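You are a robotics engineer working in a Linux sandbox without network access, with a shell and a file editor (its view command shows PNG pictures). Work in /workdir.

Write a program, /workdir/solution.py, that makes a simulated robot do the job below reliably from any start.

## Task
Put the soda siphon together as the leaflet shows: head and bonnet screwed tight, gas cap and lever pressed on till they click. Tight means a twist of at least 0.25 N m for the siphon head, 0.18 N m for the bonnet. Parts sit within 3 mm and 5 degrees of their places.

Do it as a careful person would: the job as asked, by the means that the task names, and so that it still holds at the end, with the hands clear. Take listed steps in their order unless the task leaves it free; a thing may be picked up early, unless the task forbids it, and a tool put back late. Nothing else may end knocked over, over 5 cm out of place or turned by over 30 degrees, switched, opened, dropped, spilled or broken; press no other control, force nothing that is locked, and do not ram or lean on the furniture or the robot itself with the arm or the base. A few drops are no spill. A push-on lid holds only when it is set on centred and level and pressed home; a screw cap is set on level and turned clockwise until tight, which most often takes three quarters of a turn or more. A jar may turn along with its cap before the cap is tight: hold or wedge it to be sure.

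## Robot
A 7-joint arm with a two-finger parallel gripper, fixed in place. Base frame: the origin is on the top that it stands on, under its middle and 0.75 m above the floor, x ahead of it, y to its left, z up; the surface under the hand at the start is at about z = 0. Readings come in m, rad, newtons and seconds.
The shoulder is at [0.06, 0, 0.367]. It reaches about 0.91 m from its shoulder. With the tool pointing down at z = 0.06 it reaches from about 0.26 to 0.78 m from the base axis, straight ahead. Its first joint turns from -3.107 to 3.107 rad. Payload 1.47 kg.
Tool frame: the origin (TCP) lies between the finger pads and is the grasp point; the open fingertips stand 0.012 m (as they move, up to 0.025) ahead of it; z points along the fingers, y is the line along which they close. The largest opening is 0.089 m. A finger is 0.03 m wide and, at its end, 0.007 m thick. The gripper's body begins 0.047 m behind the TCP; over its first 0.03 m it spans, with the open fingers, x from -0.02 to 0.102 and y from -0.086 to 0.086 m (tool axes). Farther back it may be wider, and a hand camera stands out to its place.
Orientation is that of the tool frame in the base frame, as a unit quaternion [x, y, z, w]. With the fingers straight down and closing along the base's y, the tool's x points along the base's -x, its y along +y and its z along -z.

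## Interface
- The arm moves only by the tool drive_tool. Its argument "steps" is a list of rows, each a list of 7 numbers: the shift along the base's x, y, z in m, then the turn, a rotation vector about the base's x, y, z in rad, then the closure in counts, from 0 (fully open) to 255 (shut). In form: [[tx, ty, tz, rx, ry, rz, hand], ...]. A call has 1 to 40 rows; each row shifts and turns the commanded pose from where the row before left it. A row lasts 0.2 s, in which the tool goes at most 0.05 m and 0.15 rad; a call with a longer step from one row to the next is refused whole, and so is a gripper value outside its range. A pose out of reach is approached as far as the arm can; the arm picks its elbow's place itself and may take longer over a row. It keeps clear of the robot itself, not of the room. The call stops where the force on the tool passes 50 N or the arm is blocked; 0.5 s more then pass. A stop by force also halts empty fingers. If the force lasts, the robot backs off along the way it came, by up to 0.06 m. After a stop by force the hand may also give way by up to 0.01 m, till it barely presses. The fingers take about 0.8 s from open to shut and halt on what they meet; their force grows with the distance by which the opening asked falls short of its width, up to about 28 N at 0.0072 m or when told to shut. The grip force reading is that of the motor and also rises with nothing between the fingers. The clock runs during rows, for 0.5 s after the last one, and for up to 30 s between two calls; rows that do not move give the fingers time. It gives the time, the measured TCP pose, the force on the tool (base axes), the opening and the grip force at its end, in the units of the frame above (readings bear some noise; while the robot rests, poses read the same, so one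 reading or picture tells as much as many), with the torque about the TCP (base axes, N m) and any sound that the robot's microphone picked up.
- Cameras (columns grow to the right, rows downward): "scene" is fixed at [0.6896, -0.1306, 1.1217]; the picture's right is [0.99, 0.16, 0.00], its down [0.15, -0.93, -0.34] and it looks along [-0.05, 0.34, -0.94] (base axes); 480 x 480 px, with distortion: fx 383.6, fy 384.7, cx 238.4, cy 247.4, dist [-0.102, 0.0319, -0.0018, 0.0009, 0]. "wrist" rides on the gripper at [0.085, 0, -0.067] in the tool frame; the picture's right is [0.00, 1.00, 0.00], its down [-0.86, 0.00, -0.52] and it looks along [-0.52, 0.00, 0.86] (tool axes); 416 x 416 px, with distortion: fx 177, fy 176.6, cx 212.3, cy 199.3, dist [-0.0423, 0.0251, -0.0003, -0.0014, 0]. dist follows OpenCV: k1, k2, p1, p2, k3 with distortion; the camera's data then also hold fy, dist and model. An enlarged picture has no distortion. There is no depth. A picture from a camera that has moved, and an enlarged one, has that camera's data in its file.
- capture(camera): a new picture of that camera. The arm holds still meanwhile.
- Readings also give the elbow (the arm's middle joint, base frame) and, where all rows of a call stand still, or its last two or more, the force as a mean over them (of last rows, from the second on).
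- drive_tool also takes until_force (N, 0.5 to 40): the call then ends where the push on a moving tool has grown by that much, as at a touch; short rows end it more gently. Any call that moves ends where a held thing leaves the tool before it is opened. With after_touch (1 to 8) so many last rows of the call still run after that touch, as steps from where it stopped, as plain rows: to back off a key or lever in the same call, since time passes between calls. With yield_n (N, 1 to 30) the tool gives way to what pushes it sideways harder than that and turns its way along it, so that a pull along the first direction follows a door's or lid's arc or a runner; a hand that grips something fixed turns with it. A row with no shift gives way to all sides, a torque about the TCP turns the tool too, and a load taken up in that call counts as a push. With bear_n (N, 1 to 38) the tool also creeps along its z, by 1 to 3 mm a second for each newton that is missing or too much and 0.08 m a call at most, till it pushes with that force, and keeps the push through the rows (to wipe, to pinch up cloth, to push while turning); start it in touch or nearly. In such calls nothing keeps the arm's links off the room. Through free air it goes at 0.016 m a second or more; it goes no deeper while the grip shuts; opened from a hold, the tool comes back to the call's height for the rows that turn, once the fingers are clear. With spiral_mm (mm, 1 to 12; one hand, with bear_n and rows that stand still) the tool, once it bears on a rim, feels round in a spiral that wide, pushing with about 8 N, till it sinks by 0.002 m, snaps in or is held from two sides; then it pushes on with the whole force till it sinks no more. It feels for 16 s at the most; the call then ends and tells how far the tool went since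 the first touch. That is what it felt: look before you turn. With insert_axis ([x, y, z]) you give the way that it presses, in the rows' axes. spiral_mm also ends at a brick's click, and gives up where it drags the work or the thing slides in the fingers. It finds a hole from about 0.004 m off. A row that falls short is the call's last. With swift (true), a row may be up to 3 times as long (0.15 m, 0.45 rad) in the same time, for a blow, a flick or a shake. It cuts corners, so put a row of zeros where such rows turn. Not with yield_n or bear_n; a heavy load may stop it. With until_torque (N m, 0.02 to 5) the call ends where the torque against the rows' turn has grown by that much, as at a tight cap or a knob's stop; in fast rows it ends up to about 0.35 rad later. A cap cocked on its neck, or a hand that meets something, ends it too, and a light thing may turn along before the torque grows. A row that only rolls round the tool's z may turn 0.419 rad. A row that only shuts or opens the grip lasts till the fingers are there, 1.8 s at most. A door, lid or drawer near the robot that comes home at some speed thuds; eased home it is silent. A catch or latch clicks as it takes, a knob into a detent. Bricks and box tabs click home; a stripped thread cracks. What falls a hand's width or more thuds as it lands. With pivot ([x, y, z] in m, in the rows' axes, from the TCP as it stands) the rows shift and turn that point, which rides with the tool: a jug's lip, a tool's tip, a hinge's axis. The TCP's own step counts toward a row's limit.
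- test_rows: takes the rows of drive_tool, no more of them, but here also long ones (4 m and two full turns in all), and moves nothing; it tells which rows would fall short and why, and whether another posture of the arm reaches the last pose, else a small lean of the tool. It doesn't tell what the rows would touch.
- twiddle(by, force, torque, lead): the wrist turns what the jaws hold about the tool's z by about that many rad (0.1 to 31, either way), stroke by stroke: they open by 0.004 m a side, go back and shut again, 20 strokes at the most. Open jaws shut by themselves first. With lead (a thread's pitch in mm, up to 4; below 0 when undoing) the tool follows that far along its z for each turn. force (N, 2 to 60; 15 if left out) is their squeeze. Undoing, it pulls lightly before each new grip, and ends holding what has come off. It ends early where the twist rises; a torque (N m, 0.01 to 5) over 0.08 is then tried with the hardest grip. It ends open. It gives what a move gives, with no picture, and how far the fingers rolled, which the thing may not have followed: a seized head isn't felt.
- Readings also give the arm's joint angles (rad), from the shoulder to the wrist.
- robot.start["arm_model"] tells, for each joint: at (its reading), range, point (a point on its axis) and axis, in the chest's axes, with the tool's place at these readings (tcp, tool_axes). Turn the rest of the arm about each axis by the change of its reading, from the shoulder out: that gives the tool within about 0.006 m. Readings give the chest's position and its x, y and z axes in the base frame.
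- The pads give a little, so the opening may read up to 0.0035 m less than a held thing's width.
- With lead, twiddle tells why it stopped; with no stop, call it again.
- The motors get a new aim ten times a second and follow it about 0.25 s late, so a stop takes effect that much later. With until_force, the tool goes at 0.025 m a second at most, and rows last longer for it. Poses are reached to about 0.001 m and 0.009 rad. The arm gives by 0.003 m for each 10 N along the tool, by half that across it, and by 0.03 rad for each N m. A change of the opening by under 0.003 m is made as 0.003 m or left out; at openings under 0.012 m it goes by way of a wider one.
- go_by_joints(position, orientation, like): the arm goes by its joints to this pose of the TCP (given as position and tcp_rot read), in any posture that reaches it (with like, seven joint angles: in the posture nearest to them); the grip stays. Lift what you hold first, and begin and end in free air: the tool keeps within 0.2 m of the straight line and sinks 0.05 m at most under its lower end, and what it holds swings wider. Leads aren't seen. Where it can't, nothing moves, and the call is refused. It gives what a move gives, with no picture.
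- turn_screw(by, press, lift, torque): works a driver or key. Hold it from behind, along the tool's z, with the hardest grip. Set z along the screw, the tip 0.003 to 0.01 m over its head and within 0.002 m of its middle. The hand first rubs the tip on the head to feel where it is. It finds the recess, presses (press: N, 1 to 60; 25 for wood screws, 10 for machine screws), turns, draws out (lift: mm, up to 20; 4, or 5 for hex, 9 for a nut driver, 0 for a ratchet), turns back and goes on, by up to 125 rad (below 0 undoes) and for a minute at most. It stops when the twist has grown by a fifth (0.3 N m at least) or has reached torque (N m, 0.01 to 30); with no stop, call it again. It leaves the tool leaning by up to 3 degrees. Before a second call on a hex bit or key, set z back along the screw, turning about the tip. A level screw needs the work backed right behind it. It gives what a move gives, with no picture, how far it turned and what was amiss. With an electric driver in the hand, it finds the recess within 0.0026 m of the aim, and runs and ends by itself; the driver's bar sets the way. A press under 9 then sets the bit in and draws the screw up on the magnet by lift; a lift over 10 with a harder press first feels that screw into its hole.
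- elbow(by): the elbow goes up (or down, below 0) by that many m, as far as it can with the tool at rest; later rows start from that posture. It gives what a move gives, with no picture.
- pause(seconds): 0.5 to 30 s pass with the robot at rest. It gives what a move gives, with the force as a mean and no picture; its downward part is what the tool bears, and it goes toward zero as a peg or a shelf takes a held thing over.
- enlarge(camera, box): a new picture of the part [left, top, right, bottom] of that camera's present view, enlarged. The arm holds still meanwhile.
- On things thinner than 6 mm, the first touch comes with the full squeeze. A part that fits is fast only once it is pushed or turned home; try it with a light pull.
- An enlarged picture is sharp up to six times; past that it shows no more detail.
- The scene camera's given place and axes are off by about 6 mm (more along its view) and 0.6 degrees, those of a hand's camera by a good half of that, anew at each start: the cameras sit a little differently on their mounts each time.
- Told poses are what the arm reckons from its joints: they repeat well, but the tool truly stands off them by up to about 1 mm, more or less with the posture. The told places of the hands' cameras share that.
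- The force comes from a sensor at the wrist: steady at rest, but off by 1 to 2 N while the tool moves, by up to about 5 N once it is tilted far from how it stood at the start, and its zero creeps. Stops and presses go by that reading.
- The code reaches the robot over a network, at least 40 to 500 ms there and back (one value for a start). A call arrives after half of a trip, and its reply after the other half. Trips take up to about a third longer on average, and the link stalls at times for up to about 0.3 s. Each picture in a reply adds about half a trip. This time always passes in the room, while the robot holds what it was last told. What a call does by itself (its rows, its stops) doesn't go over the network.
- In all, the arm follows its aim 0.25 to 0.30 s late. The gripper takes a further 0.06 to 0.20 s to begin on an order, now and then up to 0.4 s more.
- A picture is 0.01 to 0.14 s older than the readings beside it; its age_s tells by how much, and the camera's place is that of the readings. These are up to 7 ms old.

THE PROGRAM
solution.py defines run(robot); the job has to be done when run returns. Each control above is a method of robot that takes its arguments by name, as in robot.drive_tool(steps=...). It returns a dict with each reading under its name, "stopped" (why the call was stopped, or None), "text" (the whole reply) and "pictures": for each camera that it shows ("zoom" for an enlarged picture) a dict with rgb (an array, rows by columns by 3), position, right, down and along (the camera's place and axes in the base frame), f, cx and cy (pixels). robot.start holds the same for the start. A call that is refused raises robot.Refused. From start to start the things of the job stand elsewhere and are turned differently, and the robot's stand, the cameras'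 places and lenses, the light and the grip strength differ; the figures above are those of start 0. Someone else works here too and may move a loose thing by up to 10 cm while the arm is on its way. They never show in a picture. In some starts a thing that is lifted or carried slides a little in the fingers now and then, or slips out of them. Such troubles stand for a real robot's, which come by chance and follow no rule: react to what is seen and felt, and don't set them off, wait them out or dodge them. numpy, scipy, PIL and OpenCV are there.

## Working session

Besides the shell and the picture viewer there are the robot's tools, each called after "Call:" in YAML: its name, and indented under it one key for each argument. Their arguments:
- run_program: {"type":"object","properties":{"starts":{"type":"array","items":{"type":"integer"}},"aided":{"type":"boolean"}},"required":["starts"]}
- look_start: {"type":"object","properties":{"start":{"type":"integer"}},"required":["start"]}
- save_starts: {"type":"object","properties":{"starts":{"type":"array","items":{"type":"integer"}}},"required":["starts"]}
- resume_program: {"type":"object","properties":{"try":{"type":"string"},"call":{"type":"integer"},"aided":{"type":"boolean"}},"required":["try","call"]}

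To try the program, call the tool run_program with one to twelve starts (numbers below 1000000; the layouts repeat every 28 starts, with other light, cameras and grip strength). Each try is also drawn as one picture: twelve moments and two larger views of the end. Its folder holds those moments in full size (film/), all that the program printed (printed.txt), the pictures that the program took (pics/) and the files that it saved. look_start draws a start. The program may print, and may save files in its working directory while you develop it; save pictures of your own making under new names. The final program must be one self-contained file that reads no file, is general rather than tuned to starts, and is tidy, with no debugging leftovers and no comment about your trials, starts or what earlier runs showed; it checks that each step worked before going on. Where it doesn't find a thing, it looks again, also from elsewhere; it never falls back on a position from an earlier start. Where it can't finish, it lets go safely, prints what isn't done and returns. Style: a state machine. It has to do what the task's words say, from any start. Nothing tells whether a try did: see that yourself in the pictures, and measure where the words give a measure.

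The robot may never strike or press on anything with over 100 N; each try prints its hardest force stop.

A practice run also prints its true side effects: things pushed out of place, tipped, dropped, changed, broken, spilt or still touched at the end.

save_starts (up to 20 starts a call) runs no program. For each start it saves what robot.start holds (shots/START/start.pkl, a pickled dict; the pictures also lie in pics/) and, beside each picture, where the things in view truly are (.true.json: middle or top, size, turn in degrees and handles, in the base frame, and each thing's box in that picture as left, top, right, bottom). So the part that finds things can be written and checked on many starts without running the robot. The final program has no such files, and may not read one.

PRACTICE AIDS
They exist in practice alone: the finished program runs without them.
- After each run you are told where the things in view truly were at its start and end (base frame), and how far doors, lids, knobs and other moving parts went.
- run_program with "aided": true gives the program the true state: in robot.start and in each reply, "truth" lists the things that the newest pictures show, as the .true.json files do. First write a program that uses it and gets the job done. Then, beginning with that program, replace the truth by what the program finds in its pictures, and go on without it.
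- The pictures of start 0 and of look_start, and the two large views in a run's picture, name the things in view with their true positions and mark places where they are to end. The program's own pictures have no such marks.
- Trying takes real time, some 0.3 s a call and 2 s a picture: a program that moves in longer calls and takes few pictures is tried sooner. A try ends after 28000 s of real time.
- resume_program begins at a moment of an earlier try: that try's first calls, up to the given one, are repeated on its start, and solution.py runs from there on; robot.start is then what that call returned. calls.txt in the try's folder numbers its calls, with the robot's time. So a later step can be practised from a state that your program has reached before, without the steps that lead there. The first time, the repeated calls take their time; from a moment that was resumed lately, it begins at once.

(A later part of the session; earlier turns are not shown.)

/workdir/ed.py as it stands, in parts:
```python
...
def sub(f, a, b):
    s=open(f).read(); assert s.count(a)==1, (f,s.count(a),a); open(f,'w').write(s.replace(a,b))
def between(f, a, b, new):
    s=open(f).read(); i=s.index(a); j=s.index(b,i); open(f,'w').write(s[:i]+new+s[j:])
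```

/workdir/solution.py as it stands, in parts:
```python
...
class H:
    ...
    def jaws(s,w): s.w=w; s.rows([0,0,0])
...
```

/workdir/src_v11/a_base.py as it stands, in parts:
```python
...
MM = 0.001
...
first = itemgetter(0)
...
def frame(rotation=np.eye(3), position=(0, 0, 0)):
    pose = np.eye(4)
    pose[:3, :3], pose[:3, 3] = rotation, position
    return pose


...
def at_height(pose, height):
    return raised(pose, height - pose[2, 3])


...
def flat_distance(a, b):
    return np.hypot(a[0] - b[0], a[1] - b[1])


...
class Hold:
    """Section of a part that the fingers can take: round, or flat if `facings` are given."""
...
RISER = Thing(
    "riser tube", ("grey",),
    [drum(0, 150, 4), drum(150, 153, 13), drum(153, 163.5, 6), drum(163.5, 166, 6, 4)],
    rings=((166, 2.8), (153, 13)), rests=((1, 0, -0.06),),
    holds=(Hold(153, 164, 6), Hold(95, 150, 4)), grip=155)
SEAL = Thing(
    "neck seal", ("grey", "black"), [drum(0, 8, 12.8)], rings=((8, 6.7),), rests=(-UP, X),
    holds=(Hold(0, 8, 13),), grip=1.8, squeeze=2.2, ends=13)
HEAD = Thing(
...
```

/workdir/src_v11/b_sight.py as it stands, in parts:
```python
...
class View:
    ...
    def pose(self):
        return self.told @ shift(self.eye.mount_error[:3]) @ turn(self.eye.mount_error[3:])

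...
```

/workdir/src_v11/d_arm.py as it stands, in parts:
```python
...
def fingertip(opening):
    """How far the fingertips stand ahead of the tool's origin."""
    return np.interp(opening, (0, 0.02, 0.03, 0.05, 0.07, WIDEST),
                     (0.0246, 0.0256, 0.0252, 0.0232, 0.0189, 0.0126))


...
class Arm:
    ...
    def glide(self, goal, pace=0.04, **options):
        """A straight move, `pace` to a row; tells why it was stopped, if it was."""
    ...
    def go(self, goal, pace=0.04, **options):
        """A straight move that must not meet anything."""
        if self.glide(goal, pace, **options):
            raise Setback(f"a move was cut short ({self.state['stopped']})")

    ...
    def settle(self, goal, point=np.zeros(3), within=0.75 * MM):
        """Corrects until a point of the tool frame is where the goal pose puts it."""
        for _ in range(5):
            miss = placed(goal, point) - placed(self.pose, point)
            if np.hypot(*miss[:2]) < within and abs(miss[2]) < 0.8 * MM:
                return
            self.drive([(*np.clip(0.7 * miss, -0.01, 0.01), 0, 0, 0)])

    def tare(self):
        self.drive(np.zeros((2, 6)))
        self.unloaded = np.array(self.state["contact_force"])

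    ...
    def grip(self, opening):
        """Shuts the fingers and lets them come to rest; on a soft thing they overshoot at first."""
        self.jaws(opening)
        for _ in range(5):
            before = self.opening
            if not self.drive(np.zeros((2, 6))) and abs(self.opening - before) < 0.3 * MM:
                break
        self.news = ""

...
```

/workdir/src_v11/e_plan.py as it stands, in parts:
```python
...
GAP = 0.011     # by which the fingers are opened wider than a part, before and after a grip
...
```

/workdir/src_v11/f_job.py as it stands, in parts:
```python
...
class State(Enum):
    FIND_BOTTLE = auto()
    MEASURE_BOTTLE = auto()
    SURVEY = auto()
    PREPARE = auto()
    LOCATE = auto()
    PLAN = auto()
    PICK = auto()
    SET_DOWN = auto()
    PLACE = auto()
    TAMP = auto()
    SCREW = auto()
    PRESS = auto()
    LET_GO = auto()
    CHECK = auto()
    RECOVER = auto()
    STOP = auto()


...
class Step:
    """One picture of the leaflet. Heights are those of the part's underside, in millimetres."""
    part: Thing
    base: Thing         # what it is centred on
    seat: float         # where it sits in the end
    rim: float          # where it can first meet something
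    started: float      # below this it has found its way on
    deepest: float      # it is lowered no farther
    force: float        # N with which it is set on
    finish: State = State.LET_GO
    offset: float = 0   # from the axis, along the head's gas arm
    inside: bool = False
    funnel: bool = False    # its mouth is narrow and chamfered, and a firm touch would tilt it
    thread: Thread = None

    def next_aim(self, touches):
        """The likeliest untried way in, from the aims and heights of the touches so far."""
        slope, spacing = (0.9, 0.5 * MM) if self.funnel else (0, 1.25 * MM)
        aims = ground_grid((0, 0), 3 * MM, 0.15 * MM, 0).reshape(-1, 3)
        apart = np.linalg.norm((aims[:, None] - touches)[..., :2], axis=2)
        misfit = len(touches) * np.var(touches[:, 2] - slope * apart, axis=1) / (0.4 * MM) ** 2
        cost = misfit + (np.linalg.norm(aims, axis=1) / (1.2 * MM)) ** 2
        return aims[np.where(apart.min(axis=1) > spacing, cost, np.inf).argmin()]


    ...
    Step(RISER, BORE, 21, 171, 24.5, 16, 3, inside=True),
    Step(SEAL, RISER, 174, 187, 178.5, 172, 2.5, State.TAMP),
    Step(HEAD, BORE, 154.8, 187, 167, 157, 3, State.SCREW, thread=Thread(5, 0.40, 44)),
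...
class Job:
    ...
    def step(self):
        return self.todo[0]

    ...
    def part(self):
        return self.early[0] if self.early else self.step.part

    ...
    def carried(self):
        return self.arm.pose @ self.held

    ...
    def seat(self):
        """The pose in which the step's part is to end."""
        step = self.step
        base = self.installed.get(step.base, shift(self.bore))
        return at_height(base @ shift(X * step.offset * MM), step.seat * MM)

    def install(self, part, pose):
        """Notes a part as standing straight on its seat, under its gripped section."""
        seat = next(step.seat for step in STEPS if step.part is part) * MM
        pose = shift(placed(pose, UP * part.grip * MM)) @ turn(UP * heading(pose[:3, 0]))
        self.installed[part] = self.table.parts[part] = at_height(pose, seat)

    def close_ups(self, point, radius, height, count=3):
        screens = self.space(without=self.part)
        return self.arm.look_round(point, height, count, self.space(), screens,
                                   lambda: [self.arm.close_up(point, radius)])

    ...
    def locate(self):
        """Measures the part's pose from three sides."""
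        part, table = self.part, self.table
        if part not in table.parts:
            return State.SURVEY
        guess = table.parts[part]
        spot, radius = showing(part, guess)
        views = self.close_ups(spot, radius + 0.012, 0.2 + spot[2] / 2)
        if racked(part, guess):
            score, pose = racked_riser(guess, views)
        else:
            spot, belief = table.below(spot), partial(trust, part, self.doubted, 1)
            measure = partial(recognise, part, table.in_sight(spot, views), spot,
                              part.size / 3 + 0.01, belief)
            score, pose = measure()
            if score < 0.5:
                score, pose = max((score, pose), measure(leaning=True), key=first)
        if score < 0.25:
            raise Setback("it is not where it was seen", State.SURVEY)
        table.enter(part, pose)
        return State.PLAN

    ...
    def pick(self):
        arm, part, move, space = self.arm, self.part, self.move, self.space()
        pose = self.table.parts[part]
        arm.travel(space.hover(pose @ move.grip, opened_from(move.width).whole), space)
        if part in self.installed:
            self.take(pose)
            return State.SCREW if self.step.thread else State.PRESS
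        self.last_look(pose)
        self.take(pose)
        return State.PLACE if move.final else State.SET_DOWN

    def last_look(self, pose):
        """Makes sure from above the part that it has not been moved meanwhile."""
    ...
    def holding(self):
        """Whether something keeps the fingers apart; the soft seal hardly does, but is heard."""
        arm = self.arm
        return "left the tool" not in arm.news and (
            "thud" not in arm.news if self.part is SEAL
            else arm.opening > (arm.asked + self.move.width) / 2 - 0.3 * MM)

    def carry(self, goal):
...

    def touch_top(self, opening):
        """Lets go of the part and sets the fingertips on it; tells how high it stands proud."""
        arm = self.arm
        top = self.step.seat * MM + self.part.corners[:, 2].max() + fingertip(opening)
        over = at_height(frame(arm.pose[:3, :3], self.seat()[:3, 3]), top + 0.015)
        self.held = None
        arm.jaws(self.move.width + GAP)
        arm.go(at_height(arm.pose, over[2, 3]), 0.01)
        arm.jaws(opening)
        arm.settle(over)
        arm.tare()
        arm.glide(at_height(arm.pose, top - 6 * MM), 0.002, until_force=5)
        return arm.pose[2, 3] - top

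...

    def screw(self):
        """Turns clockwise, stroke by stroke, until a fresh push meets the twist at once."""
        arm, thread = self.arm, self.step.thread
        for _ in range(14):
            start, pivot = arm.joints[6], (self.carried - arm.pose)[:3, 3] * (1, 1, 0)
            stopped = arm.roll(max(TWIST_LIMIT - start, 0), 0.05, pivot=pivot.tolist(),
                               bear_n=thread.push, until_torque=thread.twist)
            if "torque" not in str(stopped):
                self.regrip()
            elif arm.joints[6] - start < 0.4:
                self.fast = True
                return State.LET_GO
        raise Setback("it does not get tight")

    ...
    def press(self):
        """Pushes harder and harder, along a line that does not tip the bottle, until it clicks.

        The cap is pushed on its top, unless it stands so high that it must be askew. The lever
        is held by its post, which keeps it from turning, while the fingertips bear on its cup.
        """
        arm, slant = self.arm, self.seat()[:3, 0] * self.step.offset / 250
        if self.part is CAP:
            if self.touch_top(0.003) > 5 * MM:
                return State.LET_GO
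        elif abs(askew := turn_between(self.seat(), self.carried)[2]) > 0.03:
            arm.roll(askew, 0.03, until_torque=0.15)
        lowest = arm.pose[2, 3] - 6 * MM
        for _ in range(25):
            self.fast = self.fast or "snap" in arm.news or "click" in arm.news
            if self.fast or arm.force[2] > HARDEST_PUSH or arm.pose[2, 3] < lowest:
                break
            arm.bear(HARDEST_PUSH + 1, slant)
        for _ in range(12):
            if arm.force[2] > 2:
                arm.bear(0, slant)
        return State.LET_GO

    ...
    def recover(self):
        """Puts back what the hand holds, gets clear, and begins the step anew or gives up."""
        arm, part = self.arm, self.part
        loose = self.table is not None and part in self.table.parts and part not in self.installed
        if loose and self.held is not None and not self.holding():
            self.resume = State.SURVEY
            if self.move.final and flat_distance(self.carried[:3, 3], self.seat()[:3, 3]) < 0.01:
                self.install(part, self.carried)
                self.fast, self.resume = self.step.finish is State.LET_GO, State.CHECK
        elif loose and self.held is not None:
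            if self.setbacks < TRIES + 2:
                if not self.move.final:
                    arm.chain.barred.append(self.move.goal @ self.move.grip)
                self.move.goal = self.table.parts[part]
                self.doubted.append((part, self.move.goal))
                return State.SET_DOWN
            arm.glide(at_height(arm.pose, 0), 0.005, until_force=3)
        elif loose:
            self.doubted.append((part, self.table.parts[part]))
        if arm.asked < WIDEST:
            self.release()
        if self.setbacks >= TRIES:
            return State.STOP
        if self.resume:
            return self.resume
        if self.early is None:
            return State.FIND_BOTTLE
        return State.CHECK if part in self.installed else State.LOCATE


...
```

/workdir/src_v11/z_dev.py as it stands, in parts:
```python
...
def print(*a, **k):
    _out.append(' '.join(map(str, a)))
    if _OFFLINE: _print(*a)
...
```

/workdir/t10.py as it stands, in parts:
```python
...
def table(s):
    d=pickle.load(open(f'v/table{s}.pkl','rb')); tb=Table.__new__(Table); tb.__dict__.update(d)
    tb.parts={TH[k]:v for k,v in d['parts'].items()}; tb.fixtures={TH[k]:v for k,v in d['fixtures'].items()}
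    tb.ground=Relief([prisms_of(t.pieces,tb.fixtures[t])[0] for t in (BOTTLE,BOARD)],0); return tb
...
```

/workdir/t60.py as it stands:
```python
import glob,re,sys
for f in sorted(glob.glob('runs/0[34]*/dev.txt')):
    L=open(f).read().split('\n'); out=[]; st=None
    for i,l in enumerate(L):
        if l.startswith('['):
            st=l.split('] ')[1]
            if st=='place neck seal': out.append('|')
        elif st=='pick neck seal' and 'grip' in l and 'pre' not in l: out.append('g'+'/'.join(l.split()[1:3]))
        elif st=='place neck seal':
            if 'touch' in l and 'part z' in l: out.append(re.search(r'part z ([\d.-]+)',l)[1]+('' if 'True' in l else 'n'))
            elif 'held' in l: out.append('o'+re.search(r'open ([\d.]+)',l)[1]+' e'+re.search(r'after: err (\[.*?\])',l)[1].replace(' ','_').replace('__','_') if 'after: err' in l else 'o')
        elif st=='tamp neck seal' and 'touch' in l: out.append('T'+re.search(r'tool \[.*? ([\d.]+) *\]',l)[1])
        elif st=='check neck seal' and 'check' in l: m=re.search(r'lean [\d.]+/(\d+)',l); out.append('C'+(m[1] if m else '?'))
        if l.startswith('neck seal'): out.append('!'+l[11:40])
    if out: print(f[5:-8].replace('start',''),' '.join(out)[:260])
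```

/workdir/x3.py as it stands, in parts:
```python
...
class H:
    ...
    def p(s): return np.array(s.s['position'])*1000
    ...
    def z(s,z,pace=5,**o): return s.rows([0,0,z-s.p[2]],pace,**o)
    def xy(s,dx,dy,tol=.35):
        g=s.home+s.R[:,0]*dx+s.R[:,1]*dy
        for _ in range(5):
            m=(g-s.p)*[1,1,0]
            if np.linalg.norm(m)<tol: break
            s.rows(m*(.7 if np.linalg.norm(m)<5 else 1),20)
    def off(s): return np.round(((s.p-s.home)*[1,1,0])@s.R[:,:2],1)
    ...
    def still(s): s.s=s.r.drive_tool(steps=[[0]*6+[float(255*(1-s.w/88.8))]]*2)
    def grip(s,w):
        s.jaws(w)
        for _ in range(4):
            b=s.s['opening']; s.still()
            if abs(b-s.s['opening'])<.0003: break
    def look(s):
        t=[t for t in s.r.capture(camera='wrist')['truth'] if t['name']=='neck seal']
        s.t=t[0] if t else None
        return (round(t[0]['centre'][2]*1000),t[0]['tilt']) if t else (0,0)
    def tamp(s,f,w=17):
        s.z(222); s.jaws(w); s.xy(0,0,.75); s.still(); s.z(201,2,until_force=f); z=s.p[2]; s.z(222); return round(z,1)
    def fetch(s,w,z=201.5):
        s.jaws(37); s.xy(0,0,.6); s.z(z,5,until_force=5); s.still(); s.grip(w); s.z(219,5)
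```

```bash
cd /workdir && cat > e22.py <<'E'
from ed import *
sub(A,"holds=(Hold(0, 8, 13),), grip=1.8, squeeze=2.2, ends=13)","holds=(Hold(0, 8, 13),), grip=1.8, ends=13)")
sub(D,'"""Shuts the fingers and lets them come to rest; on a soft thing they overshoot at first."""','"""Shuts the fingers and waits until they have come to rest."""')
sub(F,"    TAMP = auto()\n","")
sub(F,"    funnel: bool = False    # its mouth is narrow and chamfered, and a firm touch would tilt it","    funnel: bool = False    # a close fit with a chamfer: a higher touch means a wider miss")
sub(F,"Step(SEAL, RISER, 174, 187, 178.5, 172, 2.5, State.TAMP),","Step(SEAL, RISER, 174, 187, 178.5, 172, 5, funnel=True),")
sub(F,'''        """Whether something keeps the fingers apart; the soft seal hardly does, but is heard."""
        arm = self.arm
        return "left the tool" not in arm.news and (
            "thud" not in arm.news if self.part is SEAL
            else arm.opening > (arm.asked + self.move.width) / 2 - 0.3 * MM)
''','''        """Whether something still keeps the fingers apart."""
        arm = self.arm
        return ("left the tool" not in arm.news
                and arm.opening > (arm.asked + self.move.width) / 2 - 0.3 * MM)
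''')
between(F,"    def touch_top(self, opening):","    def screw(self):",'''    def touch_top(self):
        """Lets go of the part and sets the shut fingers on it; tells how high it stands proud."""
        arm, opening = self.arm, 3 * MM
        top = self.step.seat * MM + self.part.corners[:, 2].max() + fingertip(opening)
        over = at_height(frame(arm.pose[:3, :3], self.seat()[:3, 3]), top + 0.015)
        self.held = None
        arm.jaws(self.move.width + GAP)
        arm.go(at_height(arm.pose, over[2, 3]), 0.01)
        arm.jaws(opening)
        arm.settle(over)
        arm.tare()
        arm.glide(at_height(arm.pose, top - 6 * MM), 0.002, until_force=5)
        return arm.pose[2, 3] - top

''')
sub(F,"self.touch_top(0.003)","self.touch_top()")
sub(F,'''    def close_ups(self, point''','''    def over_seat(self, pose):
        return (self.part is self.step.part
                and flat_distance(pose[:3, 3], self.seat()[:3, 3]) < 0.01)

    def presume_seated(self, pose):
        """A part that was left or lost over its seat is looked for there first."""
        self.install(self.part, pose)
        self.early, self.fast = [], self.step.finish is State.LET_GO
        return State.CHECK

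    def close_ups(self, point''')
sub(F,'''        guess = table.parts[part]
''','''        guess = table.parts[part]
        if self.over_seat(guess):
            return self.presume_seated(guess)
''')
sub(F,'''        self.last_look(pose)
''','''        if not self.over_seat(pose):
            self.last_look(pose)
''')
sub(F,'''            self.resume = State.SURVEY
            if self.move.final and flat_distance(self.carried[:3, 3], self.seat()[:3, 3]) < 0.01:
                self.install(part, self.carried)
                self.fast, self.resume = self.step.finish is State.LET_GO, State.CHECK
''','''            lost = self.carried
            self.resume = self.presume_seated(lost) if self.over_seat(lost) else State.SURVEY
''')
E
cat ed.py; python3 e22.py && grep -n "def screw" -B3 -A2 src/f_job.py && ./build.sh dev && grep -n "tamp\|TAMP" solution.py
```

```text
A='src/a_base.py'; B='src/b_sight.py'; C='src/c_table.py'; D='src/d_arm.py'; E='src/e_plan.py'; F='src/f_job.py'; Z='src/z_dev.py'
def sub(f, a, b):
    s=open(f).read(); assert s.count(a)==1, (f,s.count(a),a); open(f,'w').write(s.replace(a,b))
def between(f, a, b, new):
    s=open(f).read(); i=s.index(a); j=s.index(b,i); open(f,'w').write(s[:i]+new+s[j:])
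398-        arm.glide(at_height(arm.pose, top - 6 * MM), 0.002, until_force=5)
399-        return arm.pose[2, 3] - top
400-
401:    def screw(self):
402-        """Turns clockwise, stroke by stroke, until a fresh push meets the twist at once."""
403-        arm, thread = self.arm, self.step.thread
2029 solution.py
```

```bash
cd /workdir; for f in runs/043_start*/dev.txt; do grep -A3 "pick valve spring" $f | grep " grip" | awk '{printf "%s/%s ",$2,$3}'; done; echo; sed -i "s/st=='tamp neck seal'/st=='tamp neck seal'/" t60.py; sed -i "s#runs/0\[34\]\*/dev.txt#runs/'+(sys.argv[1] if sys.argv[1:] else '0[34]')+'*/dev.txt#" t60.py; head -3 t60.py
```

```text
11.6/17.6 11.7/18.0 11.6/18.3 11.8/17.7 12.0/16.8 12.3/16.7 11.6/18.0 11.7/17.3 11.5/18.7 11.5/18.0 11.5/17.9 
import glob,re,sys
for f in sorted(glob.glob('runs/'+(sys.argv[1] if sys.argv[1:] else '0[34]')+'*/dev.txt')):
    L=open(f).read().split('\n'); out=[]; st=None
```

Call:
run_program:
  starts: [111,113,106,59,100,31,47,96,26,44]
  aided: true

```text
start 111: the program ran to its end; ended at 1471 s after 994 calls; force stops 0; side effects: none; picture: runs/049_start111/film.png
truly, at the start (base frame, m): riser tube middle [0.176, 0.453, 0.101], turned -6.0 degrees; neck seal middle [0.333, 0.285, 0.004], turned 36.0 degrees; valve pin middle [0.451, 0.416, 0.021], turned -162.0 degrees; siphon head middle [0.636, 0.374, 0.02], turned -4.0 degrees; bonnet middle [0.341, 0.199, 0.014], turned 31.0 degrees; gas cap middle [0.717, 0.198, 0.008], turned 84.0 degrees; soda lever middle [0.818, 0.346, 0.02], turned -116.0 degrees; peg board middle [0.229, 0.432, 0.084], turned -6.0 degrees; gas cartridge box middle [0.03, 0.645, 0.036], turned 6.0 degrees; siphon bottle middle [0.45, 0.295,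 0.088], turned 0.0 degrees
truly, at the end (base frame, m): riser tube middle [0.451, 0.295, 0.104], turned 30.0 degrees; neck seal middle [0.335, 0.285, 0.004], turned 41.0 degrees; valve spring middle [0.471, 0.122, 0.011], turned 11.0 degrees; valve pin middle [0.451, 0.416, 0.021], turned -162.0 degrees; siphon head middle [0.636, 0.374, 0.02], turned -4.0 degrees; bonnet middle [0.341, 0.199, 0.014], turned 31.0 degrees; gas cap middle [0.717, 0.198, 0.008], turned 84.0 degrees; soda lever middle [0.416, 0.159, 0.02], turned 0.0 degrees; siphon bottle middle [0.45, 0.295, 0.088], turned 0.0 degrees; peg board middle [0.229, 0.432, 0.084], turned -5.0 degrees
neck seal, PICK: the fingers shut to 21.6 mm
neck seal, PICK: the fingers shut to 21.6 mm
neck seal, PICK: the fingers shut to 21.6 mm
neck seal, PICK: the fingers shut to 21.3 mm
neck seal, PLAN: there is no way to take it
neck seal, PLAN: there is no way to take it
neck seal, PLAN: there is no way to take it
neck seal, PLAN: there is no way to take it
neck seal, LOCATE: it is not where it was seen
neck seal, PICK: the fingers shut to 20.7 mm
neck seal, PICK: it has been moved
neck seal, LOCATE: it is not where it was seen
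neck seal, PICK: the fingers shut to 20.7 mm
neck seal, LOCATE: it is not where it was seen
neck seal, LOCATE: it is not where it was seen
neck seal, PICK: the fingers shut to 21.6 mm
neck seal, LOCATE: it is not where it was seen
neck seal, LOCATE: it is not where it was seen
neck seal, LOCATE: it is not where it was seen
neck seal, LOCATE: it is not where it was seen
Not done: neck seal, siphon head, valve spring, valve pin, bonnet, gas cap, soda lever
calls 994 t=1471 cpu 458

start 113: the program ran to its end; ended at 1887 s after 1100 calls; force stops 0; side effects: none; picture: runs/049_start113/film.png
truly, at the start (base frame, m): riser tube middle [0.69, -0.371, 0.101], turned -164.0 degrees; neck seal middle [0.372, -0.443, 0.004], turned -144.0 degrees; valve spring middle [0.723, -0.232, 0.011], turned 90.0 degrees; valve pin middle [0.342, -0.18, 0.021], turned -112.0 degrees; siphon head middle [0.271, -0.337, 0.02], turned 83.0 degrees; bonnet middle [0.42, -0.17, 0.014], turned 51.0 degrees; gas cap middle [0.448, -0.064, 0.008], turned 107.0 degrees; soda lever middle [0.091, -0.306, 0.02], turned -136.0 degrees; leaflet middle [0.133, -0.608, 0.133], turned -178.0 degrees; siphon bottle middle [0.45, -0.295, 0.088], turned 180.0 degrees
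truly, at the end (base frame, m): riser tube middle [0.45, -0.295, 0.104], turned 149.0 degrees; neck seal middle [0.37, -0.264, 0.007], turned -160.0 degrees; valve spring middle [0.723, -0.232, 0.011], turned 90.0 degrees; valve pin middle [0.342, -0.18, 0.021], turned -112.0 degrees; siphon head middle [0.271, -0.337, 0.02], turned 83.0 degrees; bonnet middle [0.42, -0.17, 0.014], turned 51.0 degrees; gas cap middle [0.448, -0.064, 0.008], turned 107.0 degrees; soda lever middle [0.091, -0.306, 0.02], turned -136.0 degrees; siphon bottle middle [0.45, -0.295, 0.088], turned 180.0 degrees; peg board middle [0.633, -0.372, 0.084], turned -164.0 degrees; leaflet middle [0.133, -0.608, 0.133], turned -178.0 degrees
neck seal, PICK: the fingers shut to 21.6 mm
neck seal, PICK: the fingers shut to 21.6 mm
neck seal, PICK: the fingers shut to 21.2 mm
neck seal, PICK: the fingers shut to 21.2 mm
neck seal, PICK: the fingers shut to 21.6 mm
neck seal, PLACE: it has slipped out of the fingers
neck seal, CHECK: it is not in its place
neck seal, PLAN: there is no way to take it
neck seal, PLAN: there is no way to take it
neck seal, PLAN: there is no way to take it
neck seal, PLAN: there is no way to take it
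neck seal, PLAN: there is no way to take it
neck seal, PLAN: there is no way to take it
neck seal, PLAN: there is no way to take it
neck seal, PICK: the fingers shut to 20.8 mm
neck seal, LOCATE: it is not where it was seen
neck seal, LOCATE: it is not where it was seen
neck seal, PICK: the fingers shut to 0.0 mm
neck seal, PLAN: there is no way to take it
neck seal, PLAN: there is no way to take it
Not done: neck seal, siphon head, valve spring, valve pin, bonnet, gas cap, soda lever
calls 1100 t=1886 cpu 518

start 106: the program ran to its end; ended at 1015 s after 567 calls; force stops 0; side effects: none; picture: runs/049_start106/film.png
truly, at the start (base frame, m): riser tube middle [0.647, -0.245, 0.101], turned -143.0 degrees; neck seal middle [0.381, -0.112, 0.004], turned 46.0 degrees; valve spring middle [0.706, -0.375, 0.011], turned -4.0 degrees; valve pin middle [0.256, -0.414, 0.021], turned 105.0 degrees; siphon head middle [0.136, -0.268, 0.02], turned -80.0 degrees; bonnet middle [0.023, -0.275, 0.014], turned 69.0 degrees; gas cap middle [-0.003, -0.325, 0.008], turned 95.0 degrees; soda lever middle [0.238, -0.143, 0.02], turned 131.0 degrees; siphon bottle middle [0.35, -0.295, 0.088], turned 180.0 degrees; peg board middle [0.594, -0.266, 0.084], turned -143.0 degrees
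truly, at the end (base frame, m): valve pin middle [0.349, -0.295, 0.22], turned -30.0 degrees; siphon head middle [0.347, -0.286, 0.182], turned -161.0 degrees; bonnet middle [0.349, -0.295, 0.212], turned -8.0 degrees; gas cap middle [0.362, -0.331, 0.189], turned 26.0 degrees; soda lever middle [0.355, -0.312, 0.236], turned -162.0 degrees; siphon bottle middle [0.349, -0.295, 0.088], turned -179.0 degrees; peg board middle [0.594, -0.266, 0.084], turned -143.0 degrees; leaflet middle [0.146, -0.547, 0.133], turned 178.0 degrees
siphon head, PICK: it has been moved
siphon head, LOCATE: it is not where it was seen
soda lever, SET_DOWN: a move was cut short (the held thing left the tool; the commanded pose is now the measur
The siphon is put together.
calls 567 t=1015 cpu 125

start 59: the program ran to its end; ended at 1959 s after 1200 calls; force stops 0; side effects: none; picture: runs/049_start59/film.png
truly, at the start (base frame, m): riser tube middle [0.256, 0.459, 0.101], turned -6.0 degrees; neck seal middle [0.499, 0.179, 0.004], turned 87.0 degrees; valve spring middle [0.456, 0.197, 0.011], turned 117.0 degrees; valve pin middle [0.335, 0.212, 0.021], turned -61.0 degrees; siphon head middle [0.643, 0.377, 0.02], turned 133.0 degrees; bonnet middle [0.589, 0.176, 0.014], turned 131.0 degrees; gas cap middle [0.57, 0.231, 0.008], turned 82.0 degrees; soda lever middle [0.735, 0.252, 0.02], turned 65.0 degrees; siphon bottle middle [0.45, 0.295, 0.088], turned 0.0 degrees
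truly, at the end (base frame, m): riser tube middle [0.45, 0.295, 0.104], turned 0.0 degrees; neck seal middle [0.499, 0.18, 0.004], turned 87.0 degrees; valve spring middle [0.361, 0.189, 0.011], turned 116.0 degrees; valve pin middle [0.335, 0.212, 0.021], turned -61.0 degrees; siphon head middle [0.643, 0.377, 0.02], turned 133.0 degrees; bonnet middle [0.589, 0.176, 0.014], turned 131.0 degrees; gas cap middle [0.57, 0.231, 0.008], turned 82.0 degrees; soda lever middle [0.735, 0.252, 0.02], turned 65.0 degrees; siphon bottle middle [0.45, 0.295, 0.088], turned 0.0 degrees; peg board middle [0.309, 0.439, 0.084], turned -6.0 degrees
neck seal, PICK: the fingers shut to 21.1 mm
neck seal, PICK: the fingers shut to 21.1 mm
neck seal, PICK: the fingers shut to 21.1 mm
neck seal, PICK: the fingers shut to 21.1 mm
neck seal, PICK: the fingers shut to 20.7 mm
neck seal, PICK: the fingers shut to 21.1 mm
neck seal, PICK: the fingers shut to 21.1 mm
neck seal, LOCATE: it is not where it was seen
neck seal, LOCATE: it is not where it was seen
neck seal, LOCATE: it is not where it was seen
neck seal, LOCATE: it is not where it was seen
neck seal, PICK: the fingers shut to 21.1 mm
neck seal, LOCATE: it is not where it was seen
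neck seal, LOCATE: it is not where it was seen
neck seal, LOCATE: it is not where it was seen
neck seal, LOCATE: it is not where it was seen
neck seal, LOCATE: it is not where it was seen
neck seal, PICK: the fingers shut to 21.1 mm
neck seal, LOCATE: it is not where it was seen
neck seal, LOCATE: it is not where it was seen
Not done: neck seal, siphon head, valve spring, valve pin, bonnet, gas cap, soda lever
calls 1200 t=1959 cpu 481

start 100: the program ran to its end; ended at 887 s after 566 calls; force stops 1, the hardest at 50 N; side effects: none; picture: runs/049_start100/film.png
truly, at the start (base frame, m): riser tube middle [0.197, 0.18, 0.101], turned 30.0 degrees; neck seal middle [0.46, 0.377, 0.004], turned -3.0 degrees; valve spring middle [0.316, 0.196, 0.025], turned -65.0 degrees; valve pin middle [0.378, 0.182, 0.021], turned 50.0 degrees; siphon head middle [0.826, 0.14, 0.02], turned -95.0 degrees; bonnet middle [0.501, 0.09, 0.014], turned -49.0 degrees; gas cap middle [0.693, 0.052, 0.008], turned 41.0 degrees; soda lever middle [0.702, 0.255, 0.02], turned -69.0 degrees; siphon bottle middle [0.5, 0.245, 0.088], turned 0.0 degrees; peg board middle [0.252, 0.195, 0.084], turned 30.0 degrees
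truly, at the end (base frame, m): riser tube middle [0.5, 0.244, 0.104], turned -39.0 degrees; neck seal middle [0.363, 0.379, 0.004], turned 30.0 degrees; valve spring middle [0.316, 0.196, 0.025], turned -65.0 degrees; valve pin middle [0.378, 0.182, 0.021], turned 50.0 degrees; siphon head middle [0.826, 0.14, 0.02], turned -95.0 degrees; bonnet middle [0.501, 0.09, 0.014], turned -49.0 degrees; gas cap middle [0.693, 0.052, 0.008], turned 41.0 degrees; soda lever middle [0.702, 0.255, 0.02], turned -69.0 degrees; siphon bottle middle [0.5, 0.245, 0.088], turned 0.0 degrees; peg board middle [0.253, 0.195, 0.084], turned 31.0 degrees; gas cartridge box middle [0.08, 0.595, 0.036], turned 6.0 degrees
neck seal, PICK: the fingers shut to 18.0 mm
neck seal, PICK: the fingers shut to 21.6 mm
neck seal, PICK: the fingers shut to 21.6 mm
neck seal, PICK: the fingers shut to 17.6 mm
neck seal, PICK: the fingers shut to 17.6 mm
neck seal, LOCATE: it is not where it was seen
neck seal, PICK: the fingers shut to 21.2 mm
neck seal, PICK: the fingers shut to 21.2 mm
neck seal, PICK: the fingers shut to 21.2 mm
neck seal, PICK: the fingers shut to 18.4 mm
neck seal, PICK: the fingers shut to 20.8 mm
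neck seal, PICK: the fingers shut to 17.6 mm
neck seal, PICK: the fingers shut to 17.6 mm
neck seal, PICK: the fingers shut to 20.8 mm
neck seal, PICK: the fingers shut to 18.0 mm
neck seal, LOCATE: it is not where it was seen
neck seal, PICK: the fingers shut to 21.2 mm
neck seal, PICK: the fingers shut to 21.2 mm
neck seal, LOCATE: it is not where it was seen
neck seal, LOCATE: it is not where it was seen
Not done: neck seal, siphon head, valve spring, valve pin, bonnet, gas cap, soda lever
calls 566 t=887 cpu 175

start 31: the program ran to its end; ended at 1094 s after 573 calls; force stops 0; side effects: none; picture: runs/049_start31/film.png
truly, at the start (base frame, m): riser tube middle [0.256, 0.459, 0.101], turned -6.0 degrees; neck seal middle [0.499, 0.179, 0.004], turned 87.0 degrees; valve spring middle [0.456, 0.197, 0.011], turned 117.0 degrees; valve pin middle [0.335, 0.212, 0.021], turned -62.0 degrees; siphon head middle [0.643, 0.377, 0.02], turned 133.0 degrees; bonnet middle [0.589, 0.176, 0.014], turned 131.0 degrees; gas cap middle [0.57, 0.231, 0.008], turned 82.0 degrees; soda lever middle [0.735, 0.252, 0.02], turned 65.0 degrees; peg board middle [0.309, 0.439, 0.084], turned -6.0 degrees; siphon bottle middle [0.45, 0.295, 0.088], turned 0.0 degrees; gas cartridge box middle [0.03, 0.645, 0.036], turned 6.0 degrees
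truly, at the end (base frame, m): valve pin middle [0.45, 0.295, 0.22], turned -25.0 degrees; siphon head middle [0.453, 0.304, 0.182], turned 162.0 degrees; bonnet middle [0.45, 0.295, 0.212], turned 134.0 degrees; gas cap middle [0.438, 0.259, 0.189], turned -29.0 degrees; soda lever middle [0.444, 0.278, 0.236], turned 162.0 degrees; siphon bottle middle [0.45, 0.295, 0.088], turned 0.0 degrees; peg board middle [0.309, 0.439, 0.084], turned -6.0 degrees
neck seal, PICK: the fingers shut to 21.7 mm
neck seal, PICK: the fingers shut to 21.7 mm
neck seal, PLACE: it has slipped out of the fingers
The siphon is put together.
calls 573 t=1094 cpu 78

start 47: the program ran to its end; ended at 1716 s after 1018 calls; force stops 1, the hardest at 50 N; side effects: none; picture: runs/049_start47/film.png
truly, at the start (base frame, m): riser tube middle [0.386, 0.365, 0.101], turned 21.0 degrees; neck seal middle [0.547, 0.104, 0.004], turned -55.0 degrees; valve spring middle [0.461, 0.133, 0.011], turned 97.0 degrees; valve pin middle [0.281, 0.285, 0.021], turned -177.0 degrees; siphon head middle [0.75, 0.365, 0.02], turned -122.0 degrees; bonnet middle [0.765, 0.125, 0.014], turned 95.0 degrees; gas cap middle [0.734, 0.256, 0.008], turned -21.0 degrees; soda lever middle [0.595, 0.359, 0.02], turned 157.0 degrees; siphon bottle middle [0.6, 0.245, 0.088], turned 0.0 degrees
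truly, at the end (base frame, m): riser tube middle [0.6, 0.245, 0.104], turned -90.0 degrees; neck seal middle [0.544, 0.1, 0.004], turned -46.0 degrees; valve spring middle [0.461, 0.133, 0.011], turned 97.0 degrees; valve pin middle [0.281, 0.285, 0.021], turned -177.0 degrees; siphon head middle [0.75, 0.365, 0.02], turned -122.0 degrees; bonnet middle [0.765, 0.125, 0.014], turned 95.0 degrees; gas cap middle [0.219, 0.413, 0.008], turned -22.0 degrees; soda lever middle [0.595, 0.359, 0.02], turned 157.0 degrees; siphon bottle middle [0.6, 0.245, 0.088], turned 0.0 degrees; peg board middle [0.442, 0.371, 0.084], turned 21.0 degrees
gas cap, PICK: the fingers shut to 9.6 mm
gas cap, LOCATE: it is not where it was seen
neck seal, PICK: the fingers shut to 21.2 mm
neck seal, PICK: the fingers shut to 21.2 mm
neck seal, PICK: the fingers shut to 21.2 mm
neck seal, PICK: the fingers shut to 21.2 mm
neck seal, PICK: the fingers shut to 20.8 mm
neck seal, PICK: the fingers shut to 20.8 mm
neck seal, PICK: the fingers shut to 19.2 mm
neck seal, PICK: the fingers shut to 20.4 mm
neck seal, PICK: the fingers shut to 21.2 mm
neck seal, PICK: the fingers shut to 20.0 mm
neck seal, LOCATE: it is not where it was seen
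neck seal, LOCATE: it is not where it was seen
neck seal, PICK: the fingers shut to 20.8 mm
neck seal, LOCATE: it is not where it was seen
neck seal, LOCATE: it is not where it was seen
neck seal, LOCATE: it is not where it was seen
neck seal, LOCATE: it is not where it was seen
neck seal, LOCATE: it is not where it was seen
neck seal, PICK: the fingers shut to 20.4 mm
neck seal, PICK: the fingers shut to 18.0 mm
Not done: neck seal, siphon head, valve spring, valve pin, bonnet, gas cap, soda lever
calls 1018 t=1716 cpu 389

start 96: the program ran to its end; ended at 1496 s after 990 calls; force stops 0; side effects: none; picture: runs/049_start96/film.png
truly, at the start (base frame, m): riser tube middle [0.753, -0.193, 0.101], turned -180.0 degrees; neck seal middle [0.355, -0.073, 0.004], turned 43.0 degrees; valve spring middle [0.606, -0.208, 0.011], turned -113.0 degrees; valve pin middle [0.482, 0.012, 0.021], turned -58.0 degrees; siphon head middle [0.396, 0.033, 0.02], turned -6.0 degrees; bonnet middle [0.303, -0.277, 0.014], turned -83.0 degrees; gas cap middle [0.15, -0.302, 0.008], turned -161.0 degrees; soda lever middle [0.349, -0.151, 0.02], turned -177.0 degrees; leaflet middle [0.302, -0.454, 0.133], turned -177.0 degrees
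truly, at the end (base frame, m): riser tube middle [0.5, -0.146, 0.104], turned 60.0 degrees; neck seal middle [0.355, -0.071, 0.004], turned 34.0 degrees; valve spring middle [0.606, -0.208, 0.011], turned -113.0 degrees; valve pin middle [0.482, 0.012, 0.021], turned -58.0 degrees; siphon head middle [0.396, 0.033, 0.02], turned -6.0 degrees; bonnet middle [0.303, -0.277, 0.014], turned -83.0 degrees; gas cap middle [0.15, -0.302, 0.008], turned -161.0 degrees; soda lever middle [0.369, -0.234, 0.02], turned -177.0 degrees; siphon bottle middle [0.5, -0.145, 0.088], turned 180.0 degrees; peg board middle [0.697, -0.178, 0.084], turned -180.0 degrees; leaflet middle [0.302, -0.454, 0.133], turned -177.0 degrees
neck seal, PICK: the fingers shut to 21.1 mm
neck seal, PICK: the fingers shut to 20.7 mm
neck seal, PICK: the fingers shut to 20.7 mm
neck seal, PICK: the fingers shut to 20.7 mm
neck seal, PLAN: there is no way to take it
neck seal, PLAN: there is no way to take it
neck seal, PLAN: there is no way to take it
neck seal, PICK: the fingers shut to 20.3 mm
neck seal, PICK: it has been moved
neck seal, PICK: the fingers shut to 20.7 mm
neck seal, PICK: it has been moved
neck seal, LOCATE: it is not where it was seen
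neck seal, LOCATE: it is not where it was seen
neck seal, PICK: the fingers shut to 19.9 mm
neck seal, LOCATE: it is not where it was seen
neck seal, LOCATE: it is not where it was seen
neck seal, LOCATE: it is not where it was seen
neck seal, LOCATE: it is not where it was seen
neck seal, PICK: it has been moved
neck seal, PICK: the fingers shut to 20.3 mm
Not done: neck seal, siphon head, valve spring, valve pin, bonnet, gas cap, soda lever
calls 990 t=1496 cpu 451

start 26: the program ran to its end; ended at 1677 s after 1036 calls; force stops 0; side effects: none; picture: runs/049_start26/film.png
truly, at the start (base frame, m): riser tube middle [0.221, 0.453, 0.101], turned -25.0 degrees; neck seal middle [0.141, 0.222, 0.004], turned 174.0 degrees; valve spring middle [0.186, 0.385, 0.006], turned -34.0 degrees; valve pin middle [0.226, 0.22, 0.021], turned 147.0 degrees; siphon head middle [0.591, 0.226, 0.02], turned 126.0 degrees; bonnet middle [0.811, 0.18, 0.014], turned 41.0 degrees; gas cap middle [0.544, 0.34, 0.008], turned 47.0 degrees; soda lever middle [0.721, 0.218, 0.02], turned 43.0 degrees; gas cartridge box middle [0.03, 0.645, 0.036], turned 6.0 degrees; peg board middle [0.265, 0.415, 0.084], turned -25.0 degrees
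truly, at the end (base frame, m): riser tube middle [0.45, 0.295, 0.104], turned 117.0 degrees; neck seal middle [0.14, 0.22, 0.004], turned 178.0 degrees; valve spring middle [0.186, 0.385, 0.006], turned -34.0 degrees; valve pin middle [0.226, 0.22, 0.021], turned 147.0 degrees; siphon head middle [0.591, 0.226, 0.02], turned 126.0 degrees; bonnet middle [0.811, 0.18, 0.014], turned 41.0 degrees; gas cap middle [0.544, 0.34, 0.008], turned 47.0 degrees; soda lever middle [0.721, 0.218, 0.02], turned 43.0 degrees; peg board middle [0.265, 0.415, 0.084], turned -25.0 degrees; siphon bottle middle [0.45, 0.295, 0.088], turned 0.0 degrees; gas cartridge box middle [0.03, 0.645, 0.036], turned 6.0 degrees
riser tube, PLACE: a move was cut short (the held thing left the tool; the commanded pose is now the measured 
neck seal, PICK: the fingers shut to 20.7 mm
neck seal, PICK: the fingers shut to 21.6 mm
neck seal, PICK: the fingers shut to 21.6 mm
neck seal, PICK: the fingers shut to 21.6 mm
neck seal, PICK: the fingers shut to 21.2 mm
neck seal, PLAN: there is no way to take it
neck seal, PLAN: there is no way to take it
neck seal, PLAN: there is no way to take it
neck seal, PICK: the fingers shut to 18.4 mm
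neck seal, PLAN: there is no way to take it
neck seal, LOCATE: it is not where it was seen
neck seal, PLAN: there is no way to take it
neck seal, PICK: it has been moved
neck seal, PLAN: there is no way to take it
neck seal, LOCATE: it is not where it was seen
neck seal, PICK: the fingers shut to 0.0 mm
neck seal, PICK: the fingers shut to 0.0 mm
neck seal, PICK: the fingers shut to 0.0 mm
neck seal, PICK: the fingers shut to 0.0 mm
neck seal, LOCATE: it is not where it was seen
Not done: neck seal, siphon head, valve spring, valve pin, bonnet, gas cap, soda lever
calls 1036 t=1677 cpu 684

start 44: the program ran to its end; ended at 1221 s after 882 calls; force stops 0; side effects: none; picture: runs/049_start44/film.png
truly, at the start (base frame, m): riser tube middle [0.197, 0.18, 0.101], turned 30.0 degrees; neck seal middle [0.46, 0.377, 0.004], turned -3.0 degrees; valve spring middle [0.316, 0.196, 0.025], turned -65.0 degrees; valve pin middle [0.378, 0.182, 0.021], turned 50.0 degrees; siphon head middle [0.826, 0.14, 0.02], turned -95.0 degrees; bonnet middle [0.501, 0.09, 0.014], turned -49.0 degrees; gas cap middle [0.693, 0.052, 0.008], turned 41.0 degrees; soda lever middle [0.702, 0.255, 0.02], turned -69.0 degrees; siphon bottle middle [0.5, 0.245, 0.088], turned 0.0 degrees; peg board middle [0.252, 0.195, 0.084], turned 30.0 degrees
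truly, at the end (base frame, m): riser tube middle [0.501, 0.245, 0.104], turned 90.0 degrees; neck seal middle [0.462, 0.378, 0.004], turned -3.0 degrees; valve spring middle [0.315, 0.196, 0.025], turned -65.0 degrees; valve pin middle [0.378, 0.182, 0.021], turned 50.0 degrees; siphon head middle [0.826, 0.14, 0.02], turned -95.0 degrees; bonnet middle [0.501, 0.09, 0.014], turned -49.0 degrees; gas cap middle [0.693, 0.052, 0.008], turned 41.0 degrees; soda lever middle [0.702, 0.255, 0.02], turned -69.0 degrees; siphon bottle middle [0.5, 0.245, 0.088], turned 0.0 degrees; peg board middle [0.252, 0.195, 0.084], turned 30.0 degrees
neck seal, PICK: the fingers shut to 21.1 mm
neck seal, PICK: the fingers shut to 20.9 mm
neck seal, PICK: the fingers shut to 21.1 mm
neck seal, PICK: the fingers shut to 20.5 mm
neck seal, PICK: the fingers shut to 21.1 mm
neck seal, PICK: the fingers shut to 21.1 mm
neck seal, PICK: the fingers shut to 20.9 mm
neck seal, PICK: the fingers shut to 20.9 mm
neck seal, PICK: it has been moved
neck seal, LOCATE: it is not where it was seen
neck seal, LOCATE: it is not where it was seen
neck seal, PICK: the fingers shut to 20.9 mm
neck seal, LOCATE: it is not where it was seen
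neck seal, LOCATE: it is not where it was seen
neck seal, LOCATE: it is not where it was seen
neck seal, LOCATE: it is not where it was seen
neck seal, PICK: the fingers shut to 20.9 mm
neck seal, PICK: it has been moved
neck seal, LOCATE: it is not where it was seen
neck seal, LOCATE: it is not where it was seen
Not done: neck seal, siphon head, valve spring, valve pin, bonnet, gas cap, soda lever
calls 882 t=1221 cpu 399
```

```bash
cd /workdir
python3 t60.py 049 | cut -c1-250 | grep "_106\|_31\|_113"; grep -A12 "place neck seal" runs/049_start106/dev.txt | cut -c1-170 | head -30;  grep -A12 "place neck seal" runs/049_start31/dev.txt | cut -c1-170 | head -40; grep -A12 "place neck seal" runs/049_start113/dev.txt | cut -c1-170 | head -20
```

```text
049_106 g22.0/10.7 | o22.0 e[-0.2_-0.2_-0.5] 184.7 184.0 183.9 173.9n C0
049_113 g21.6/11.4 !PICK: the fingers shut to 21. g21.6/9.8 !PICK: the fingers shut to 21. g21.2/11.5 !PICK: the fingers shut to 21. g21.2/9.8 !PICK: the fingers shut to 21. g22.0/12.3 g21.6/11.8 !PICK: the fingers shut to 21. g22.0/10.8 | !PLACE: it
049_31 g21.7/8.5 !PICK: the fingers shut to 21. g21.7/9.1 !PICK: the fingers shut to 21. g22.0/8.2 | !PLACE: it has slipped out of  C45
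[102 t=178] place neck seal
    held sups [0.64, 0.41, 0.51, 0.5] open 22.0 moved [-0.2 -0.2  0.1] before: err [ 0.  -0.  -0.6] lean 0.1/0 after: err [-0.2 -0.2 -0.5] lean 0.1/0
    touch True part z 184.7 tool [ 351.  -295.   212.5] F [-0.1  0.   0.4]
    touch True part z 184.0 tool [ 351.5 -295.2  211.8] F [-0.2  0.   0.3]
    touch True part z 183.9 tool [ 351.3 -294.9  211.7] F [-0.2  0.   1. ]
    touch False part z 173.9 tool [ 351.  -295.   201.7] F [-2.   0.9  5.1]
[121 t=207] let_go neck seal
[124 t=211] check neck seal
    check neck seal sup 0.85 moved [0.5 0.4 0.3] yaw 0.2 err [0.1 0.3 0.3] lean 0.0/0
[130 t=219] locate siphon head
    located sup 0.74  err [-0.5 -1.1  0.2] lean 89.6/90 yaw -0.5
[136 t=229] plan siphon head
    tilt 45>45 width 21.6 final False goal [ 204.2 -371.9    0. ]
[132 t=246] place neck seal
neck seal, PLACE: it has slipped out of the fingers
[136 t=253] recover neck seal
[139 t=257] check neck seal
    check neck seal sup 0.41 moved [-0.1  0.2  1.7] yaw -0.1 err [ 0.3  3.5 -6.3] lean 0.0/45
[145 t=267] locate siphon head
    located sup 0.89  err [-0.5  1.1  0. ] lean 89.6/90 yaw -0.6
[152 t=277] plan siphon head
    tilt 19>76 width 21.6 final False goal [ 85.2 381.5  12. ]
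[152 t=277] pick siphon head
    pre-grasp sup 0.70 moved [ 1.  -0.3 -0.1] err [ 0.4  0.9 -0.1] lean 89.6/90 yaw -0.4
    grip 22.0 22.4 F [-0.1  0.2  0. ]
[160 t=293] set_down siphon head
[225 t=427] place neck seal
neck seal, PLACE: it has slipped out of the fingers
[228 t=434] recover neck seal
      heard thud at call 229
[231 t=439] check neck seal
    check neck seal sup 0.61 moved [-0.2  0.7 -6.6] yaw 0.1 err [ 79.8 -31.1 164.4] lean 0.0/163
neck seal, CHECK: it is not in its place
[237 t=450] recover neck seal
[237 t=450] survey neck seal
    neck seal [ 369.3 -264.5] e1 | siphon head [ 271.3 -338.3] e1 | valve spring [ 721.5 -229.6] e3 | valve pin [ 340.8 -181.1] e2 | bonnet [ 418.6 -170.6] e2 | gas cap [
[253 t=466] locate neck seal
    located sup 0.61  err [-0.4  0.2 -3. ] lean 0.2/163
[260 t=507] plan neck seal
```

```bash
cd /workdir && cat > x3e.py <<'E'
def run(robot):
    h=H(robot); h.xy(0,0); h.z(230,30); h.xy(0,0); seat=h.home.copy(); spot=np.array([456.,60,0])
    def via_table(w):
        h.fetch(18); h.z(235,10); h.home=spot; h.xy(0,0,1); h.z(40,40); h.z(22,2,until_force=3); h.jaws(37); h.z(40,10); h.look()
        h.home=np.array([*h.t['centre'][:2],0])*1000+[0,.4,0]; h.xy(0,0,.6); h.z(27.2,5); h.still(); h.grip(w); h.z(235,40); h.home=seat; h.xy(0,0,1); h.z(219,5)
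    for w,dx,dy in [(18,0,0),(18,0,1.4),(18,1.4,0),(21,0,0),(21,0,1.4),(21,1.4,0),(21,0,-.7),(21,-2,0),(22.5,0,0),(22.5,0,1.4),(22.5,1.4,0),(22.5,-2,0)]:
        h.news=''; via_table(w); o=h.s['opening']*1000; g=h.s['grip_force']; h.xy(dx,dy); h.still(); at=h.off(); a=h.look()
        log=f'w{w} {at} true{np.round((np.array(h.t["centre"])*1000-h.p)@h.R[:,:2],1)} o{o:.1f}/{g} held{a}{h.t["size"]}'
        if (dx,dy)==(0,0): robot.enlarge(camera='wrist',box=[172,190,252,270])
        for f in (4,8):
            h.z(199.5,1,until_force=f); z=h.p[2]-27.5; log+=f' F{f}:z{z:.1f}{h.look()}'
            if z<176: break
        if z>176:
            h.z(219); h.xy(0,0)
            for f in (4,8):
                h.z(199.5,1,until_force=f); z=h.p[2]-27.5; log+=f' back{f}:z{z:.1f}{h.look()}'
                if z<176: break
        log+=f' o{h.s["opening"]*1000:.1f}'
        h.jaws(37); h.still(); c=h.look(); log+=f' free{c}'
        if c[0]>179: t=h.tamp(10); c=h.look(); log+=f' T10:{t}{c}'
        print(log,h.news)
        if c[0]<170: print('lost',h.t); return
        h.z(225)
E
cat x3.py x3e.py > solution.py
```

```text
(no output)
```

Call:
resume_program:
  try: "043_start59"
  call: 210
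  aided: true

```text
start 59: the program ran to its end; ended at 1095 s after 479 calls; force stops 0; side effects: none; picture: runs/050_start59/film.png
truly, at the start (base frame, m): riser tube middle [0.256, 0.459, 0.101], turned -6.0 degrees; neck seal middle [0.499, 0.179, 0.004], turned 87.0 degrees; valve spring middle [0.456, 0.197, 0.011], turned 117.0 degrees; valve pin middle [0.335, 0.212, 0.021], turned -61.0 degrees; siphon head middle [0.643, 0.377, 0.02], turned 133.0 degrees; bonnet middle [0.589, 0.176, 0.014], turned 131.0 degrees; gas cap middle [0.57, 0.231, 0.008], turned 82.0 degrees; soda lever middle [0.735, 0.252, 0.02], turned 65.0 degrees; siphon bottle middle [0.45, 0.295, 0.088], turned 0.0 degrees
truly, at the end (base frame, m): riser tube middle [0.45, 0.295, 0.104], turned -2.0 degrees; neck seal middle [0.451, 0.294, 0.178], turned -153.0 degrees; valve spring middle [0.456, 0.197, 0.011], turned 117.0 degrees; valve pin middle [0.335, 0.212, 0.021], turned -61.0 degrees; siphon head middle [0.643, 0.377, 0.02], turned 133.0 degrees; bonnet middle [0.589, 0.176, 0.014], turned 131.0 degrees; gas cap middle [0.57, 0.231, 0.008], turned 82.0 degrees; soda lever middle [0.735, 0.252, 0.02], turned 65.0 degrees; siphon bottle middle [0.45, 0.295, 0.088], turned 0.0 degrees; peg board middle [0.309, 0.439, 0.084], turned -6.0 degrees
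w18 [-0.   0.3] true[ 0.5 -0.2] o20.7/8.5 held(195, 0)[0.026, 0.026, 0.008] F4:z185.2(189, 1) F8:z174.3(178, 0) o24.6 free(178, 0) 
w18 [0.  1.4] true[ 0.5 -0.3] o20.7/6.4 held(196, 0)[0.026, 0.026, 0.008] F4:z185.8(190, 1) F8:z174.3(178, 2) o24.2 free(178, 0) 
w18 [1.7 0.4] true[-0.2  0.8] o19.9/8.1 held(196, 0)[0.026, 0.026, 0.008] F4:z185.6(189, 0) F8:z185.1(189, 0) back4:z174.0(178, 0) o24.2 free(178, 0) 
w21 [-0.6  0.2] true[ 0.1 -0.1] o21.8/3.5 held(197, 0)[0.026, 0.026, 0.008] F4:z173.3(178, 0) o24.2 free(178, 0) 
w21 [-0.1  1.3] true[-0.5 -0.3] o21.8/3.2 held(196, 0)[0.026, 0.026, 0.008] F4:z184.7(189, 0) F8:z173.9(178, 0) o24.2 free(178, 0) 
w21 [1.3 0.2] true[1.2 0. ] o21.5/3.2 held(194, 0)[0.026, 0.026, 0.008] F4:z185.8(190, 3) F8:z181.4(188, 8) back4:z173.0(179, 7) o24.2 free(178, 0) 
w21 [-0.2 -1.1] true[0.8 0.2] o21.8/3.5 held(195, 0)[0.026, 0.026, 0.008] F4:z185.3(190, 0) F8:z173.5(178, 0) o24.2 free(178, 0) 
w21 [-1.3  0.3] true[0.8 0.7] o21.8/3.3 held(197, 0)[0.026, 0.026, 0.008] F4:z185.9(190, 1) F8:z182.8(188, 12) back4:z178.6(184, 12) back8:z178.5(184, 12) o24.2 free(184, 11) T10:207.0(178, 0) 
w22.5 [-0.   0.5] true[0.5 0.6] o23.0/2.1 held(196, 0)[0.026, 0.026, 0.008] F4:z173.8(178, 0) o24.2 free(178, 0) 
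w22.5 [-0.   2.1] true[ 0.4 -0. ] o23.0/2.2 held(196, 0)[0.026, 0.026, 0.008] F4:z172.1(178, 1) o24.2 free(178, 0) 
w22.5 [1.6 0.1] true[-0.1  0.1] o23.0/1.0 held(194, 0)[0.026, 0.026, 0.008] F4:z174.1(178, 0) o24.2 free(178, 0) 
w22.5 [-1.8 -0.1] true[0.3 0.1] o23.0/1.7 held(194, 0)[0.026, 0.026, 0.008] F4:z182.7(185, 16) F8:z175.8(184, 13) o24.2 free(184, 12) T10:207.3(178, 0)
```

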